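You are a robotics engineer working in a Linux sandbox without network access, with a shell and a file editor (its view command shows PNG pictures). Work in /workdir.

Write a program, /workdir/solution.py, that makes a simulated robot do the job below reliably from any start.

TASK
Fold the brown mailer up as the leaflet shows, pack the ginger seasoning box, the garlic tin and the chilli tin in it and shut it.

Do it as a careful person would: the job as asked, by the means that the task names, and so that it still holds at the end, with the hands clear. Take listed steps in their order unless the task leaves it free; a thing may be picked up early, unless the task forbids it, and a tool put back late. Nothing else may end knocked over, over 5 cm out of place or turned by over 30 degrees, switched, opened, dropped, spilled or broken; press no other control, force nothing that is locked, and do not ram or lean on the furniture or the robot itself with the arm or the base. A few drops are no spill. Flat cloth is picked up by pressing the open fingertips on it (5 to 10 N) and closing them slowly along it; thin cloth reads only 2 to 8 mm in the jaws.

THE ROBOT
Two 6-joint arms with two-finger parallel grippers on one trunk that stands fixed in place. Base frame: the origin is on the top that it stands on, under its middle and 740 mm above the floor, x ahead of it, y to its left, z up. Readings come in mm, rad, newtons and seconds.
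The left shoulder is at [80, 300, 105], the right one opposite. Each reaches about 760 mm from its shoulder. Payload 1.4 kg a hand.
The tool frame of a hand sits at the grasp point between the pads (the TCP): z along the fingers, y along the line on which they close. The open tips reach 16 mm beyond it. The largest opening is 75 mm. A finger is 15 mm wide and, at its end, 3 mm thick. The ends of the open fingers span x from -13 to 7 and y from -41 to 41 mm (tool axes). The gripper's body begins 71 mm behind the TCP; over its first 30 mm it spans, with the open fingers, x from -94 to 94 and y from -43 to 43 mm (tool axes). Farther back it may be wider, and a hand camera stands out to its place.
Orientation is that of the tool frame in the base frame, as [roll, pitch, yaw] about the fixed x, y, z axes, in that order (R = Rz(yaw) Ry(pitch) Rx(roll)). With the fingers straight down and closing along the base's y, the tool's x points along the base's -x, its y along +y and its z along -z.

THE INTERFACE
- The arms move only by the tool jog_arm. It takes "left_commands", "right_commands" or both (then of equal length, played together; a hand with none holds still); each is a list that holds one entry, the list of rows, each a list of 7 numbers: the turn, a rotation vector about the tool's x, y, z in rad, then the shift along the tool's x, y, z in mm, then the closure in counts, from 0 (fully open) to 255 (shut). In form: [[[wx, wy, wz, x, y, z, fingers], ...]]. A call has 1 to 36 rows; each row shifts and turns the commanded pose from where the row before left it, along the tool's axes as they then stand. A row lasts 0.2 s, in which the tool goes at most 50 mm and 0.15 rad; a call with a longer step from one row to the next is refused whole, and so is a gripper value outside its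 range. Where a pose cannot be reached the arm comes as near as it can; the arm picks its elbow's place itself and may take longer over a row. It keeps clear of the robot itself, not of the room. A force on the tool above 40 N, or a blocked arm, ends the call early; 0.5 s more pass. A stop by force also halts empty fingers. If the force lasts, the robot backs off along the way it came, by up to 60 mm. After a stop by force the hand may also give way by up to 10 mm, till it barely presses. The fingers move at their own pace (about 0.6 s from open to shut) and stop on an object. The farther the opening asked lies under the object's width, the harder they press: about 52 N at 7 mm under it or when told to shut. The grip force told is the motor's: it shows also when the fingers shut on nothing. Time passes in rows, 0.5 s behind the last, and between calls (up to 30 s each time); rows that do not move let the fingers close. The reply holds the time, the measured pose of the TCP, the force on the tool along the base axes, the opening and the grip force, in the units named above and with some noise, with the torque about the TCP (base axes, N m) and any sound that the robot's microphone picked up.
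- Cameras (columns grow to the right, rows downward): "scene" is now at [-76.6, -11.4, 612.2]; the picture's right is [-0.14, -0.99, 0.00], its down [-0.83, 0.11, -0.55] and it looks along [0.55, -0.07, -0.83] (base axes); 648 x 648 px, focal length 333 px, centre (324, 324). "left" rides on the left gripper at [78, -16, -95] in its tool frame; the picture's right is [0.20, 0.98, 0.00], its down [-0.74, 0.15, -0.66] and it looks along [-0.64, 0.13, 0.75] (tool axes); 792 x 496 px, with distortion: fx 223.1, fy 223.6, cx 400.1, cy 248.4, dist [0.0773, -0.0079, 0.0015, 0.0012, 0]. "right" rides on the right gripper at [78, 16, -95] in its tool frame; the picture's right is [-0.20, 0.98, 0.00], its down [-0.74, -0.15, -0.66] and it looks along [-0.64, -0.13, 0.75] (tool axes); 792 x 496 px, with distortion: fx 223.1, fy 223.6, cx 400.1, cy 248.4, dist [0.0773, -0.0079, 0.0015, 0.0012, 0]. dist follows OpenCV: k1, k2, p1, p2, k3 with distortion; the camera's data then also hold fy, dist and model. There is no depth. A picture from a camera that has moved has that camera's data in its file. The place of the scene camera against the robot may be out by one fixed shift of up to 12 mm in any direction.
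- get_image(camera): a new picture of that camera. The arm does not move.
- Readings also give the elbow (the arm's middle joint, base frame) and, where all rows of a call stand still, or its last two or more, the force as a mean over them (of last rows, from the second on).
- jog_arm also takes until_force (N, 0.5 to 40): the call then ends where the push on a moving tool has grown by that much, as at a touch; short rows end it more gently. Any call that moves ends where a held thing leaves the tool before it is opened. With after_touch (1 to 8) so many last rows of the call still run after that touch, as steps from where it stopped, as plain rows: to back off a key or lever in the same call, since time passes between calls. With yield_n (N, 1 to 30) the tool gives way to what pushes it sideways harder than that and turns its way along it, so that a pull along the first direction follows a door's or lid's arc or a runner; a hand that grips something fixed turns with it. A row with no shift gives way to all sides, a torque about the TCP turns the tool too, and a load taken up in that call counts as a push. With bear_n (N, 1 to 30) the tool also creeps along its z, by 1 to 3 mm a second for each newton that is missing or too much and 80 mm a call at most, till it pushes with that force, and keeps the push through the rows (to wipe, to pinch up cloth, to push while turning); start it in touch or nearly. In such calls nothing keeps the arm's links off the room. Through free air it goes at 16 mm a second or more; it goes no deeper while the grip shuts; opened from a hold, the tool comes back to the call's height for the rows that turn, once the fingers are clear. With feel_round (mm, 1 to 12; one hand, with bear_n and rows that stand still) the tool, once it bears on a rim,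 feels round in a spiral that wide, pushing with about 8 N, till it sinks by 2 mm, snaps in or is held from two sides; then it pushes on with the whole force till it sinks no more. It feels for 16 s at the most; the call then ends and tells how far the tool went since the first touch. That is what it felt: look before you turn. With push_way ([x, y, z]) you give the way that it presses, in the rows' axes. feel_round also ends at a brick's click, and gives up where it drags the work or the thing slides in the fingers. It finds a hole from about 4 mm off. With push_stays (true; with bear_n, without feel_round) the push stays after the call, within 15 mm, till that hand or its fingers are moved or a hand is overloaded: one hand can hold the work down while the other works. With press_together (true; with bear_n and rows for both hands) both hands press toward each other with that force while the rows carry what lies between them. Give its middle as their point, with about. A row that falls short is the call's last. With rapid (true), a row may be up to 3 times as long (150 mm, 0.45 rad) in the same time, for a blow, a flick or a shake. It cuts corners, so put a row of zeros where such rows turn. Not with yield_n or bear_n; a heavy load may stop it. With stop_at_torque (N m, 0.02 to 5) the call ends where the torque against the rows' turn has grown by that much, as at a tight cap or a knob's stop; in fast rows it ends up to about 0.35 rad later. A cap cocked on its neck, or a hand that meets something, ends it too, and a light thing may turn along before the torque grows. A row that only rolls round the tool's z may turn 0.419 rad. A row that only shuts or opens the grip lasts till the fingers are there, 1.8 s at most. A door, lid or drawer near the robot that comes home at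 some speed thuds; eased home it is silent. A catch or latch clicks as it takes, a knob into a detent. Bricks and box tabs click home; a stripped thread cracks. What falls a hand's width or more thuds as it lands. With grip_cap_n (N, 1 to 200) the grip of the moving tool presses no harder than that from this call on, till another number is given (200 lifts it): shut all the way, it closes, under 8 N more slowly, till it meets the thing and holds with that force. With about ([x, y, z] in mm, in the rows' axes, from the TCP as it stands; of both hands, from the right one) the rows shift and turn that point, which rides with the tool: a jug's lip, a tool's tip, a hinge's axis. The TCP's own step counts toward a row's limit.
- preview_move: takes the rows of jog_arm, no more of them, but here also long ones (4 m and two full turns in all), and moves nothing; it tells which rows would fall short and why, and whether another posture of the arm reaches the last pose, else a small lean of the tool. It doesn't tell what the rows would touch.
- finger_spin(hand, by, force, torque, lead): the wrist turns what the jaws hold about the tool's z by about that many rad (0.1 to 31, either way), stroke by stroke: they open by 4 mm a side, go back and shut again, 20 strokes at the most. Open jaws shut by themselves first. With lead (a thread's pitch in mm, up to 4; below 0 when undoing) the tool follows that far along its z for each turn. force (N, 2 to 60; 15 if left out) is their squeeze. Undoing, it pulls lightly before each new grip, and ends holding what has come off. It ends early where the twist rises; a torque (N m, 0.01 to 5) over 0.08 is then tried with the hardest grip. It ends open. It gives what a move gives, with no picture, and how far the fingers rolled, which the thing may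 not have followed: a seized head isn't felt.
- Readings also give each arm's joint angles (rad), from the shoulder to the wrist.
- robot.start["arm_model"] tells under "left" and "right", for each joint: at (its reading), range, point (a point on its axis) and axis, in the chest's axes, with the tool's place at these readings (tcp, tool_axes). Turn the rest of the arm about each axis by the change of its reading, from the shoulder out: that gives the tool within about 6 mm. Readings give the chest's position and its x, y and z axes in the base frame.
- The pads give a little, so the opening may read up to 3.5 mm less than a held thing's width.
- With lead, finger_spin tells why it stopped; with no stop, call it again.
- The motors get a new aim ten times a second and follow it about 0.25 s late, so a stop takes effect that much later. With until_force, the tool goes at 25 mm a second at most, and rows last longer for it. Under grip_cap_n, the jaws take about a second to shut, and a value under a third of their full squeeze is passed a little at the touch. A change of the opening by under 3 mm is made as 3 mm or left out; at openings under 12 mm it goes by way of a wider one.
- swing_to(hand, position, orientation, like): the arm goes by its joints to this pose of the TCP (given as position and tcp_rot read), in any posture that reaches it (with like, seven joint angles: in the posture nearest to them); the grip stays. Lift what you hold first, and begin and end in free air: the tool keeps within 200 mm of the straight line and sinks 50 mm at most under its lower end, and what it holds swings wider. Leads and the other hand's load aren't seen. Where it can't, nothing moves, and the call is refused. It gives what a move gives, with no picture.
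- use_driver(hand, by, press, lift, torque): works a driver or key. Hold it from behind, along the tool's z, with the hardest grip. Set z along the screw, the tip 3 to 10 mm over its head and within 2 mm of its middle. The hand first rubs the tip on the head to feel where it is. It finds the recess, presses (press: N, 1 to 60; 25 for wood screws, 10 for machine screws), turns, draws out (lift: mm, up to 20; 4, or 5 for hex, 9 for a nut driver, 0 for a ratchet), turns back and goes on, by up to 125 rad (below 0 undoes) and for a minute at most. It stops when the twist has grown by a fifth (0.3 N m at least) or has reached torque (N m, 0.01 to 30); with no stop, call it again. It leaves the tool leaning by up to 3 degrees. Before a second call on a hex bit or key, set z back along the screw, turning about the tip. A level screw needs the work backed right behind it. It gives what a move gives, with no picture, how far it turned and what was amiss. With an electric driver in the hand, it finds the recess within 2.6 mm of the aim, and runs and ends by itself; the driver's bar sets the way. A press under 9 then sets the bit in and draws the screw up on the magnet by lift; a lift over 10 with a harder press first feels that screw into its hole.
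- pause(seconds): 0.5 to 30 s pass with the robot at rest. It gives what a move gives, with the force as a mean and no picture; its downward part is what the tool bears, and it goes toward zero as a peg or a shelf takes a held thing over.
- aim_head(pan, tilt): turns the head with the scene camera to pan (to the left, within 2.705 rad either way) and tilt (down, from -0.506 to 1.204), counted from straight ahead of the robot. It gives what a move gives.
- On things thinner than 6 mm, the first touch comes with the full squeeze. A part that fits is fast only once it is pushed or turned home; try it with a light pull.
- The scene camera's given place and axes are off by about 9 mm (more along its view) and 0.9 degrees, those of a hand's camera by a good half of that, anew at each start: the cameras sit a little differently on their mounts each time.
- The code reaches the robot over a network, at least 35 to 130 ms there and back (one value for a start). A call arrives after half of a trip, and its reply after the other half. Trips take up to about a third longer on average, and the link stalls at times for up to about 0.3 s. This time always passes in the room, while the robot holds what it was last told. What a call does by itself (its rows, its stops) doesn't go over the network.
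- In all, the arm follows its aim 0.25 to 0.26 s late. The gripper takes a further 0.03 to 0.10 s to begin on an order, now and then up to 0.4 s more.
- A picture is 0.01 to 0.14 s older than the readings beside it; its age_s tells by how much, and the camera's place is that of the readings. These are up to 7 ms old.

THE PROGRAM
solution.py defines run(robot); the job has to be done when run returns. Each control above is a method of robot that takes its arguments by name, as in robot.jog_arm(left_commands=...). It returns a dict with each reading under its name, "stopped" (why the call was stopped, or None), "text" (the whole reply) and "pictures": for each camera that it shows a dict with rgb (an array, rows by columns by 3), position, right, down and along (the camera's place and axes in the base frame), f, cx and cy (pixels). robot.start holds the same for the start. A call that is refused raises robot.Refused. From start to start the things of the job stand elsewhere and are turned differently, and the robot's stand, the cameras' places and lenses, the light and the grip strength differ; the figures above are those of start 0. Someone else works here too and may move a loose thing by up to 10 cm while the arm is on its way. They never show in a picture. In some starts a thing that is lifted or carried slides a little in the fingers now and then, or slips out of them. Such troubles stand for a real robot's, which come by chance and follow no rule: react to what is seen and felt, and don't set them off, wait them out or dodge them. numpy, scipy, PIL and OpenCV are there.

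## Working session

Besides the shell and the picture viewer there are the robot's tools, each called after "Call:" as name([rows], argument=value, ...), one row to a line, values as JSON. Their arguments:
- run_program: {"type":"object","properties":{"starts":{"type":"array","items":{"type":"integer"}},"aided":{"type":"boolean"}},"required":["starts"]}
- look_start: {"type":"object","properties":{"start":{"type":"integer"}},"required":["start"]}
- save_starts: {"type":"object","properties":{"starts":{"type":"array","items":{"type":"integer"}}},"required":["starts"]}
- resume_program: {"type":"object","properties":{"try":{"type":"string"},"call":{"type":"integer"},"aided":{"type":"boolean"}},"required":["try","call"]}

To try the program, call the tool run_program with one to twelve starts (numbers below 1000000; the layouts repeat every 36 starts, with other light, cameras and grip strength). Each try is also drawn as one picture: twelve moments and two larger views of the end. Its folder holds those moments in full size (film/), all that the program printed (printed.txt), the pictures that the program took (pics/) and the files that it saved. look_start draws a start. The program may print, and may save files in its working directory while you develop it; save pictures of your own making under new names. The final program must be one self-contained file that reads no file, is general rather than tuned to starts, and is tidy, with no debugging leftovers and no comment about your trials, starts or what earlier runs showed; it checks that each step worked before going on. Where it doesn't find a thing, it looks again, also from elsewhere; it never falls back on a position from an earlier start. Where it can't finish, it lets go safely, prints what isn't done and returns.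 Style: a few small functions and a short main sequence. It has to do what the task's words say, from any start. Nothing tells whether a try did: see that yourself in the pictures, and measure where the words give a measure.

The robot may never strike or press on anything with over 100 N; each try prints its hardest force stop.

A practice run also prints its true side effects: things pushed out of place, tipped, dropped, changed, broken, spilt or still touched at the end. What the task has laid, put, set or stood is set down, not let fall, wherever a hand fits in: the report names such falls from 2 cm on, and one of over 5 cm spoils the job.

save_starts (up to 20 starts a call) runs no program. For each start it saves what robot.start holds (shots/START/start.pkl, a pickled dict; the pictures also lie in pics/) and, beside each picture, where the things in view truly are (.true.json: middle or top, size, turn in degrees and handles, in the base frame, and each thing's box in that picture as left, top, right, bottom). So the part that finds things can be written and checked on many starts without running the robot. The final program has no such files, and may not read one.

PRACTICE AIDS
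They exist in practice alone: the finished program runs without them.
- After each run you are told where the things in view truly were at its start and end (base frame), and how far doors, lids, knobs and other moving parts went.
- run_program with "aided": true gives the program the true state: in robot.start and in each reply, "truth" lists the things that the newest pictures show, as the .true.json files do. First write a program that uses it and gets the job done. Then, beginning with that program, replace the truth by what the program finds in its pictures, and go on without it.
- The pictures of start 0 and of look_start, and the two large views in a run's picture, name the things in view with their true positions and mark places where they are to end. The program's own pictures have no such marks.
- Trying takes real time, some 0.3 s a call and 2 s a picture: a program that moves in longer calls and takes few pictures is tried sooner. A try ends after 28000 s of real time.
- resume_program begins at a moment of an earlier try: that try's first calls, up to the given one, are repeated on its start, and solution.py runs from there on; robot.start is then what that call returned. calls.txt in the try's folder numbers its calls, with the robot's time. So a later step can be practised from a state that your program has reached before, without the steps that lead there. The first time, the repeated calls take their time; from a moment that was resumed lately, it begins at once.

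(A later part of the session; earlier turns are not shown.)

```bash
cd /workdir; ls
```

```text
__pycache__
cal
core.py
dev.py
lib.py
lib0.py
out
pics
runs
shots
sim
solution.py
spy.py
src
start0
tools
```

```bash
cd /workdir; cat src/f_skills.py; cat /tmp/t9.py; cat spy.py
```

```text
# ---------------------------------------------------------------- handling
# At the folding place the front wall faces the robot, so v grows toward the right hand.

WALL = 63.5
SET = 28  # rows for which a fold is held, so that the card keeps it
SIGN = {'left': '-', 'right': '+'}


def backed(goal, by, way=None):
    """The same goal, drawn back along the fingers (or shifted along a way)."""
    p, R, opening = goal
    return p + by * (-R[:, 2] if way is None else way), R, opening


def room_for(arm, goals):
    return min(arm.joints(p, R)[1] for p, R, _ in goals)


def corner(R):
    """How far the middle of a leaning fingertip lies above its lower corner."""
    return 7 * abs(R[2, 0]) * Z


def outward(box, hand, degrees=0):
    """The level way from the box to a hand's side, or turned from there toward the front."""
    a = np.radians(degrees)
    return box.way(np.sin(a), -SIDE[hand] * np.cos(a), 0)


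def stand_by(rig, box, *hands):
    """Takes hands to the side, where they are clear of the box and their cameras see it."""
    goals = {}
    for hand in hands:
        out = outward(box, hand, 45)
        place = vec(max(box.middle[0] - 40, 240), SIDE[hand] * max(270 + SIDE[hand] * box.middle[1], 250), 170)
        goals[hand] = place, lean(-out, 10, out), OPEN
    rig.swing(goals, 120)


def hold(rig, hand, box, u, v, tilt, opening=SHUT, swivel=0):
    """Presses the base down with the fingertips, the hand leaning off to its own side."""
    arm, out = rig.arms[hand], outward(box, hand, swivel)
    R, point = lean(-out, tilt, out), box.at(u, -SIDE[hand] * v, CARD)
    goal = tip_at(point + corner(R), R, opening)
    rig.swing({hand: backed(backed(goal, 60), 60, Z)})
    rig.reach(hand, [backed(goal, 50, Z), backed(goal, 5, Z)], 3)
    rig.move({hand: [goal, arm.pressing(goal, -18 * Z, point)]}, 5)
    return goal


def let_go(rig, hand, goal):
    rig.move({hand: [backed(goal, 3, Z)]}, 8)
    rig.move({hand: [backed(goal, 50, Z), backed(backed(goal, 70), 70, Z)]})


def lever(rig, hand, box, panel, along, R, lean_in):
    """One fingertip presses into the crease, the other shuts on the flap's edge, and the hand leans in."""
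    arm, (_, point, flat, _) = rig.arms[hand], PANELS[panel]
    way = box.way(*flat)
    pivot = box.at(*(point - 2 * flat)[:2] + along * abs(flat[1::-1]), CARD)
    inner = -np.sign(R[:, 1] @ way)

    def on_pivot(angle, opening, up=0):
        return tip_at(pivot + corner(R) + up * Z, turn(np.cross(way, Z), angle) @ R, opening, inner)

    def pressing(angle, gap, opening):
        return *arm.pressing(on_pivot(angle, gap), -18 * Z, pivot)[:2], opening

    wide = min(WALL * np.cos(np.radians(box[panel])) + 10, OPEN)
    rig.swing({hand: on_pivot(-2, wide, 70)})
    rig.reach(hand, [on_pivot(-2, wide, 4)], 1.5)
    rig.move({hand: [on_pivot(-2, wide), pressing(-2, wide, wide)]}, 5)
    rig.play({hand: [(arm.aim, SHUT)]}, hold=4, grip_cap_n=22)
    gap = arm.gap
    lean_in *= gap > 15
    rig.move({hand: [pressing(a, gap, SHUT) for a in np.linspace(0, lean_in, 6)[1:]]}, 20)
    arm.opening = wide = min(gap + 12, OPEN)
    rig.move({hand: [on_pivot(lean_in, wide, 3), on_pivot(lean_in / 2, OPEN, 12), on_pivot(0, OPEN, 80)]},
             grip_cap_n=200)


def fold_back(rig, box):
    """The left hand forks the overhanging lid and lifts it; then it grips it and bears the back wall down."""
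    arm, inward = rig.arms['left'], box.way(0, 1, 0)

    def fork(back, lid, opening, clear=0, v=-86, push=0, press=0):
        state = box.bent({'back': back, 'lid': lid})
        up, along = state.way(0, 0, 1, 'lid'), state.way(1, 0, 0, 'lid')
        point = state.at(-146, v, -clear, 'lid')
        R = frame(inward + along * np.interp(back, (0, 100), (0, 0.5))
                  + up * np.interp(back, (0, 105, 160), (-0.36, 0, 0.45)), along)
        return arm.pressing(tip_at(point, R, opening, -np.sign(R[:, 1] @ up)), push * up - press * Z, point)

    holder = hold(rig, 'right', box, 25, 25, 45, swivel=45)
    start = box['back']
    rig.swing({'left': backed(fork(start, 0, 70, 14, -185), 60, Z)})
    rig.move({'left': [fork(start, 0, 70, 14, -185), fork(start, 0, 70, 14)]}, 20)
    rig.move({'left': [fork(a, 5, np.interp(a, (0, 100), (70, 20)), push=a / 45)
                       for a in np.linspace(start, 105, 9)]}, 22)
    rig.move({'left': [fork(112, -12, SHUT, push=3)]}, 5, hold=4, grip_cap_n=25)
    rig.move({'left': [fork(124, -22, SHUT, push=4)]}, 10)
    rig.move({'left': [fork(124, -22, SHUT, push=2.5, press=4)]}, 10)
    let_go(rig, 'right', holder)
    stand_by(rig, box, 'right')
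    rig.move({'left': [fork(back, -20, SHUT, push=1, press=press) for back, press in ((134, 6), (143, 9))]}, 8, hold=SET)
    rig.move({'left': [fork(back, lid, SHUT) for back, lid in ((125, -12), (105, -5), (92, 0))]}, 15)
    rig.move({'left': [fork(92, 0, 50, 25), fork(92, 0, 50, 25, -190)]}, grip_cap_n=200)


def fold_front(rig, box):
    """With the base held, a fingertip pushes the front wall over and bears it down."""
    holder = hold(rig, 'right', box, -28, 62, 32)
    out = outward(box, 'left')
    R = lean(-out, 28, out)

    def on_wall(angle, push=0):
        state = box.bent({'front': angle})
        point = state.at(110, -50, -3, 'front')
        return rig.arms['left'].pressing(tip_at(point + corner(R), R, SHUT), push * state.way(0, 0, 1, 'front'), point)

    start = box['front'] - 25
    rig.swing({'left': backed(on_wall(start), 80, Z)})
    rig.move({'left': [on_wall(a, a / 40) for a in np.linspace(start, 132, 8)]}, 18)
    rig.move({'left': [on_wall(142, 9)]}, 6, hold=SET)
    rig.move({'left': [on_wall(a) for a in np.linspace(135, 70, 6)] + [backed(on_wall(70), 80, Z)]}, 15)
    let_go(rig, 'right', holder)


def fold_front_ear(rig, box, hand):
    """One finger leads the ear round its crease; then the jaws press it toward the wall."""
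    arm, s, out = rig.arms[hand], -SIDE[hand], outward(box, hand)
    state = box.bent({'front': 86})
    inward, down = state.way(0, 0, 1, 'front'), state.way(-1, 0, 0, 'front')

    def at(n, e, opening, slant=0):
        R = frame(down - out * np.tan(np.radians(20)) + inward * np.tan(np.radians(slant)), out)
        return tip_at(state.at(74, s * (95 + e), n, 'front'), R, opening, np.sign(R[:, 1] @ inward))

    rig.swing({hand: backed(at(-22, 36, SHUT, 22), 70, Z)})
    rig.move({hand: [at(-22, 36, SHUT, 22), at(0, 36, SHUT, 22), at(24, 27, 26, 14), at(36, 2, 44, 4), at(34, -24, 38),
                     at(28, -30, 29)]}, 12, hold=SET)
    rig.move({hand: [at(44, -26, 46), at(56, 0, 58), at(56, 36, 60), backed(at(56, 36, 60), 80, Z)]}, 18)


def fold_back_ear(rig, box, hand):
    """A fingertip sweeps a back ear in and well past square, then nudges the wall upright again."""
    arm, s, ear = rig.arms[hand], -SIDE[hand], 'back ear' + SIGN[hand]

    def path(first):
        def on_ear(angle, off=0, push=0):
            state = box.bent({ear: angle})
            out = outward(box, hand, np.interp(angle, (40, 140), (first, 40)))
            R = lean(-out, 56, np.cross(out, Z) * s)
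            point = state.at(-71, s * 137, -6 - off, ear)
            return arm.pressing(tip_at(point, R, SHUT), push * state.way(0, 0, 1, ear), point)

        def behind(v, off):
            R = on_ear(0)[1]
            return tip_at(box.bent({'back': 90}).at(-95, s * v, -6 - off, 'back'), R, SHUT)

        start = min(box[ear], 90)
        return ([backed(on_ear(start, 18), 70), on_ear(start, 18)]
                + [on_ear(a, push=a / 90) for a in np.linspace(start, 150, 8)]
                + [on_ear(a) for a in (125, 95, 65)] + [behind(135, 25), behind(84, 25), behind(84, 0), behind(84, 20)]
                + [backed(behind(130, 20), 70)])

    goals = max(map(path, (0, 10, 20, 30)), key=lambda goals: min(room_for(arm, goals), 0.1))
    rig.swing({hand: goals[0]})
    rig.move({hand: goals[1:10]}, 16, hold=SET)
    rig.move({hand: goals[10:]}, 20)


def hold_ears(rig, box, angle):
    """The right fingers bear on the tops of the right ears and draw one wall upright, then the other."""
    out = outward(box, 'right')

    def tops(front, back, along):
        state, (u, v) = box.bent({'front': front, 'back': back}), vec(116.3, 123) + along * vec(-14.3, 25.2)
        a, b = state.at(u, v, CARD / 2, 'front ear+'), state.at(-u, v, CARD / 2, 'back ear+')
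        return a - out * ((a - b) @ out) / 2, b + out * ((a - b) @ out) / 2

    def on_ears(front, back, press, lift=0):
        a, b = tops(front, back, along)
        span, across = min(np.linalg.norm(a - b), OPEN + 14), unit(a - b - lift * Z)
        R = turn(across, -50) @ frame(np.cross(out, across), -out)
        middle = a - across * span / 2
        goal = middle - R @ vec(-19, 0, -5), R, max(span - 14, 0)
        return rig.arms['right'].pressing(goal, -press * Z, a if lift else middle)

    front, back = box['front'], box['back']
    along = next((k for k in np.linspace(0.2, 0.7, 11)
                  if np.linalg.norm(np.subtract(*tops(angle, back, k))) < OPEN + 10), 0.7)
    first = on_ears(front, back, 0, 12)
    rig.swing({'right': backed(first, 60, Z)}, 130)
    rig.reach('right', [backed(first, 8, Z)], 2)
    rig.move({'right': [first] + [on_ears(a, back, 4, 12) for a in np.linspace(front, angle, 4)]}, 5)
    rig.move({'right': [on_ears(angle, a, 8) for a in np.linspace(back, angle, 4)]}, 3)


def roll_side(rig, box, hand):
    """A finger gets under a side flap and raises it; the jaws straddle its top and squeeze it home."""
    s, arm = -SIDE[hand], rig.arms[hand]
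    out = outward(box, hand)

    def at(v, h, tilt, opening=SHUT, push=(0, 0)):
        R = turn(np.cross(-out, Z), tilt) @ lean(box.way(-1, 0, 0), np.interp(tilt, (0, 45), (20, 0)), box.way(1, 0, 0))
        point = box.at(10, s * v, h)
        goal = tip_at(point + corner(R), R, opening, -np.sign(R[:, 1] @ out))
        return arm.pressing(goal, -push[0] * out - push[1] * Z, point)

    def astride(angle, radius, outer_v, outer_h, push=(0, 0)):
        v, h = 96 - radius * np.sin(np.radians(angle)), 65 + radius * np.cos(np.radians(angle))
        return at(v, h, np.degrees(np.arctan2(h - outer_h, outer_v - v)), np.hypot(outer_v - v, h - outer_h), push)

    rig.swing({hand: at(250, 70, 50)})
    rig.reach(hand, [at(250, 7, 50)], 2)
    rig.move({hand: [at(212, 7, 50)]}, 12)
    rig.move({hand: [at(98 + r * np.cos(np.radians(a)), r * np.sin(np.radians(a)), 50, push=(a / 50, 0))
                     for a, r in ((12, 100), (25, 101), (38, 103), (50, 104))]
              + [at(135, 98, 50, 50, (1, 0)), at(100, 106, 50, 60, (1, 0)), astride(30, 42, 110, 56, (2, 0))]}, 15)
    rig.move({hand: [astride(55, 36, 106, 52, (1, 2)), astride(80, 32, 104, 50, (0, 3)), astride(110, 30, 103, 46, (0, 3))]}, 8)
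    rig.move({hand: [astride(145, 32, 102, 38, (0, 3)), astride(170, 38, 101, 27, (0, 1))]}, 8)
    rig.play({hand: [(arm.aim, SHUT)]}, hold=5)
    rig.move({hand: [at(78, 24, 0, 35), at(78, 100, 0, 35)]}, 15)
import sys,time; sys.path.insert(0,'/workdir/sim')
from replica import *
from multiprocessing import Pool
def one(seed):
    one_=len(sys.argv)>1; o=[]
    sim,rig,box=fresh(seed,float(seed>0),(271,-5,183),{'front':125,'inner+':30,'inner-':30},edge=385); rig.loud=None
    def step(f,*a):
        rig.loud=one_ or None; look(rig,box); r=f(rig,box,*a); o.append(' '.join(f'{x:.0f}' for x in sim.state()[3:5])); return r
    stand_by(rig,box,*HANDS); step(fold_back); stand_by(rig,box,*HANDS); step(fold_front); n0=len(sim.film)
    for h in HANDS:
        stand_by(rig,box,*HANDS); look(rig,box); g=hold(rig,OTHER[h],box,0,55,28); step(fold_front_ear,h); stand_by(rig,box,h); step(fold_back_ear,h); stand_by(rig,box,h)
        if h=='left': let_go(rig,'right',g)
    s1=show(sim.state()); step(roll_side,'right')
    return f"{seed} {'LATCH' if sim.latched else 'no   '} F{sim.fmax:.0f} {' | '.join(o)} {s1[12:]}"
if len(sys.argv)>1: print(one(int(sys.argv[1])))
else:
    for r in Pool().map(one,range(4)): print(r)
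"""Development harness: logs every call, keeps pictures with their arm states, checkpoints."""
import os, sys, pickle, time, traceback, copy
import lib
from lib import *
np.set_printoptions(precision=1,suppress=True,linewidth=220)
import re
_m=re.search(r'start(\d+)',os.getcwd()); START=int(_m.group(1)) if _m else -1
def I(v): return '('+','.join(str(int(round(x))) for x in v)+')'
TN={'front wall':'front','back wall':'back','lid':'lid','tuck flap':'tuck'}
for s,n in(('right','+'),('left','-')):
    TN.update({s+' front ear':'front ear'+n,s+' back ear':'back ear'+n,s+' outer wall':'outer'+n,s+' wall top':'top'+n,s+' inner wall':'inner'+n,s+' lid wing':'wing'+n,s+' wing':'wing'+n})
SH={n:(''.join(w[0] for w in n.rstrip('+-').split()) if 'ear' in n else n.rstrip('+-')[:2])+(n[-1] if n[-1] in '+-' else '') for n in NAMES}
class Spy:
    def __init__(s,robot):
        s.robot=robot; s.start=robot.start; s.Refused=robot.Refused; s.n=0; s.truth={}; s.fresh=set(); s.raw=open('raw.pkl','ab'); s.rig=None; s.clock=0; s.f=open('log.txt','a'); s.note(s.start); s.t0=time.time()
    def note(s,r):
        if r.get('truth') is not None:
            s.fresh={TN.get(t['name'].replace('brown mailer ','')) for t in r['truth']}
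            for t in r['truth']: s.truth[t['name'].replace('brown mailer ','')]=t
        s.clock=r.get('clock',s.clock)
    def __getattr__(s,name):
        def call(**k):
            r=getattr(s.robot,name)(**k); s.n+=1; s.note(r)
            pickle.dump((s.n,name,k,{a:b for a,b in r.items() if a!='pictures'},{h:(a.told,a.aim) for h,a in s.rig.arms.items()} if s.rig else None),s.raw); s.raw.flush()
            extra=[l[:150] for l in r['text'].split('\n') if l and not l.startswith(('clock','left_','right_','chest','head pan')) and 'joints allow' not in l and 'stops so far' not in l and 'as much as was asked' not in l and 'picture' not in l.lower()[:40] and not l.startswith('stopped in')]
            if extra and name!='get_image': s.log('   TEXT',extra)
            return r
        return call
    def log(s,*a): print(*a,file=s.f,flush=True)
    def true_state(s):
        b=s.truth.get('brown mailer'); st=np.zeros(19)
        if b: st[:3]=*b['centre'][:2],b['yaw']-90
        for n,t in s.truth.items():
            if n in TN and 'now' in t: st[2+NAMES.index(TN[n])]=t['now']
        return st
    def ang(s):
        b=s.truth.get('brown mailer')
        if not b: return ''
        return f"T{I(b['centre'])}{(b['yaw']-90)%360:.0f}"+(f" t{b['tilt']}" if b['tilt'] else '')+' '+show(s.true_state(),s.fresh)
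def show(st,fresh=NAMES): return ' '.join(f"{SH[n]}{'=' if n in fresh else '?'}{a:.0f}" for n,a in zip(NAMES[1:],st[3:]) if abs(a)>1.4)
class DRig(Rig):
    tag=''; loud=True
    def play(s,plans,**k):
        goal={h:s.arms[h].pose(p[-1][0])[0] for h,p in plans.items()}
        r=Rig.play(s,plans,**k)
        if s.loud or r:
            o=f"#{s.robot.n} {s.tag}"
            for h in plans:
                a=s.arms[h]; p,R=a.pose(); o+=f" {h[0].upper()}{I(p+R[:,2]*TIP)} e{I(p-goal[h])} F{I(a.force)} g{a.gap:.0f}"
            s.robot.log(o,'STOP '+r[:60] if r else '','|',s.robot.ang())
        return r
    def view(s,camera):
        v=Rig.view(s,camera); os.makedirs('v',exist_ok=True)
        w=copy.copy(v); w.light=w.brown=None; w.rgb=cv2.imencode('.png',v.rgb)[1]; w.hidden=cv2.imencode('.png',v.hidden)[1]
        w.truth=s.robot.true_state(); w.all=dict(s.robot.truth); w.camera=camera; w.tag=s.tag; w.arms=copy.deepcopy(s.arms); w.box=copy.deepcopy(getattr(s,'box',None))
        pickle.dump(w,open(f'v/{s.robot.n:04d}.pkl','wb'))
        return v
    def say(s,*a): s.robot.log(f'#{s.robot.n} t={s.robot.clock:.0f}',*a,'|',s.robot.ang())
    def mark(s,name):
        d={k:v for k,v in s.__dict__.items() if k not in('robot','move')}
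        pickle.dump((d,s.robot.n,s.robot.truth),open(f'mark_{name}.pkl','wb')); s.say('MARK',name)
def load_view(f):
    w=pickle.load(open(f,'rb')); hid=cv2.imdecode(w.hidden,0)
    v=View(dict(rgb=cv2.imdecode(w.rgb,1),f=w.f[0],fy=w.f[1],cx=w.centre[0],cy=w.centre[1],dist=w.lens),w.place,w.axes,w.arms.values())
    for k in('truth','all','camera','tag','arms','box'): setattr(v,k,getattr(w,k))
    return v
def begin(robot,mark=None):
    spy=Spy(robot)
    if mark:
        d,n,truth=pickle.load(open(mark,'rb')); rig=DRig.__new__(DRig); rig.__dict__.update(d); rig.robot=spy; spy.n=n; spy.truth={**truth,**spy.truth}
    else: rig=DRig(spy)
    spy.rig=rig
    return rig
def guarded(f):
    def run(robot):
        try: f(robot)
        except Exception: print(traceback.format_exc()[-700:])
    return run
def draw(view,state,k=1,mask=.0):
    im=(view.rgb*(1-mask*view.hidden[...,None])).astype(np.uint8); im=cv2.resize(im,None,fx=k,fy=k,interpolation=cv2.INTER_CUBIC)
    if state is not None:
        _,_,px,_,oc=outline(view,state)
        for p,o in zip(px,oc): cv2.circle(im,tuple(np.int32(((p+.5)*k-.5)*16).tolist()),14,(0,80,255) if o else (255,0,0),-1,cv2.LINE_AA,4)
    return im
def resume(robot,mark):
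    rig=begin(robot,mark)
    for a in rig.arms.values():
        if not hasattr(a,'trim'): a.trim=np.zeros(6)
    if not hasattr(rig,'off'):
        rig.off=rig.box.state[:3]-rig.robot.true_state()[:3]; rig.off[2]=(rig.off[2]+180)%360-180
        if getattr(lib,'DRY',0): rig.off*=0
    if getattr(lib,'DRY',0):
        for h,a in rig.arms.items(): robot.P[h]=[*a.told,a.opening]
    return rig
def sync(rig,box,cam='scene'):
    if cam: rig.view(cam)
    if getattr(lib,'DRY',0): return True
    box.state[:]=rig.robot.true_state(); box.state[:3]+=rig.off; box.state[2]%=360
    return True
def stepwise(rig,pics=()):
    mv=DRig.move; n=[0]
    def move(paths,pace=30,**k):
        (h,gs),=paths.items()
        for x in gs:
            r=mv(rig,{h:[x]},pace,**k); n[0]+=1
            if n[0] in pics: rig.view('scene')
        return r
    rig.move=move
```

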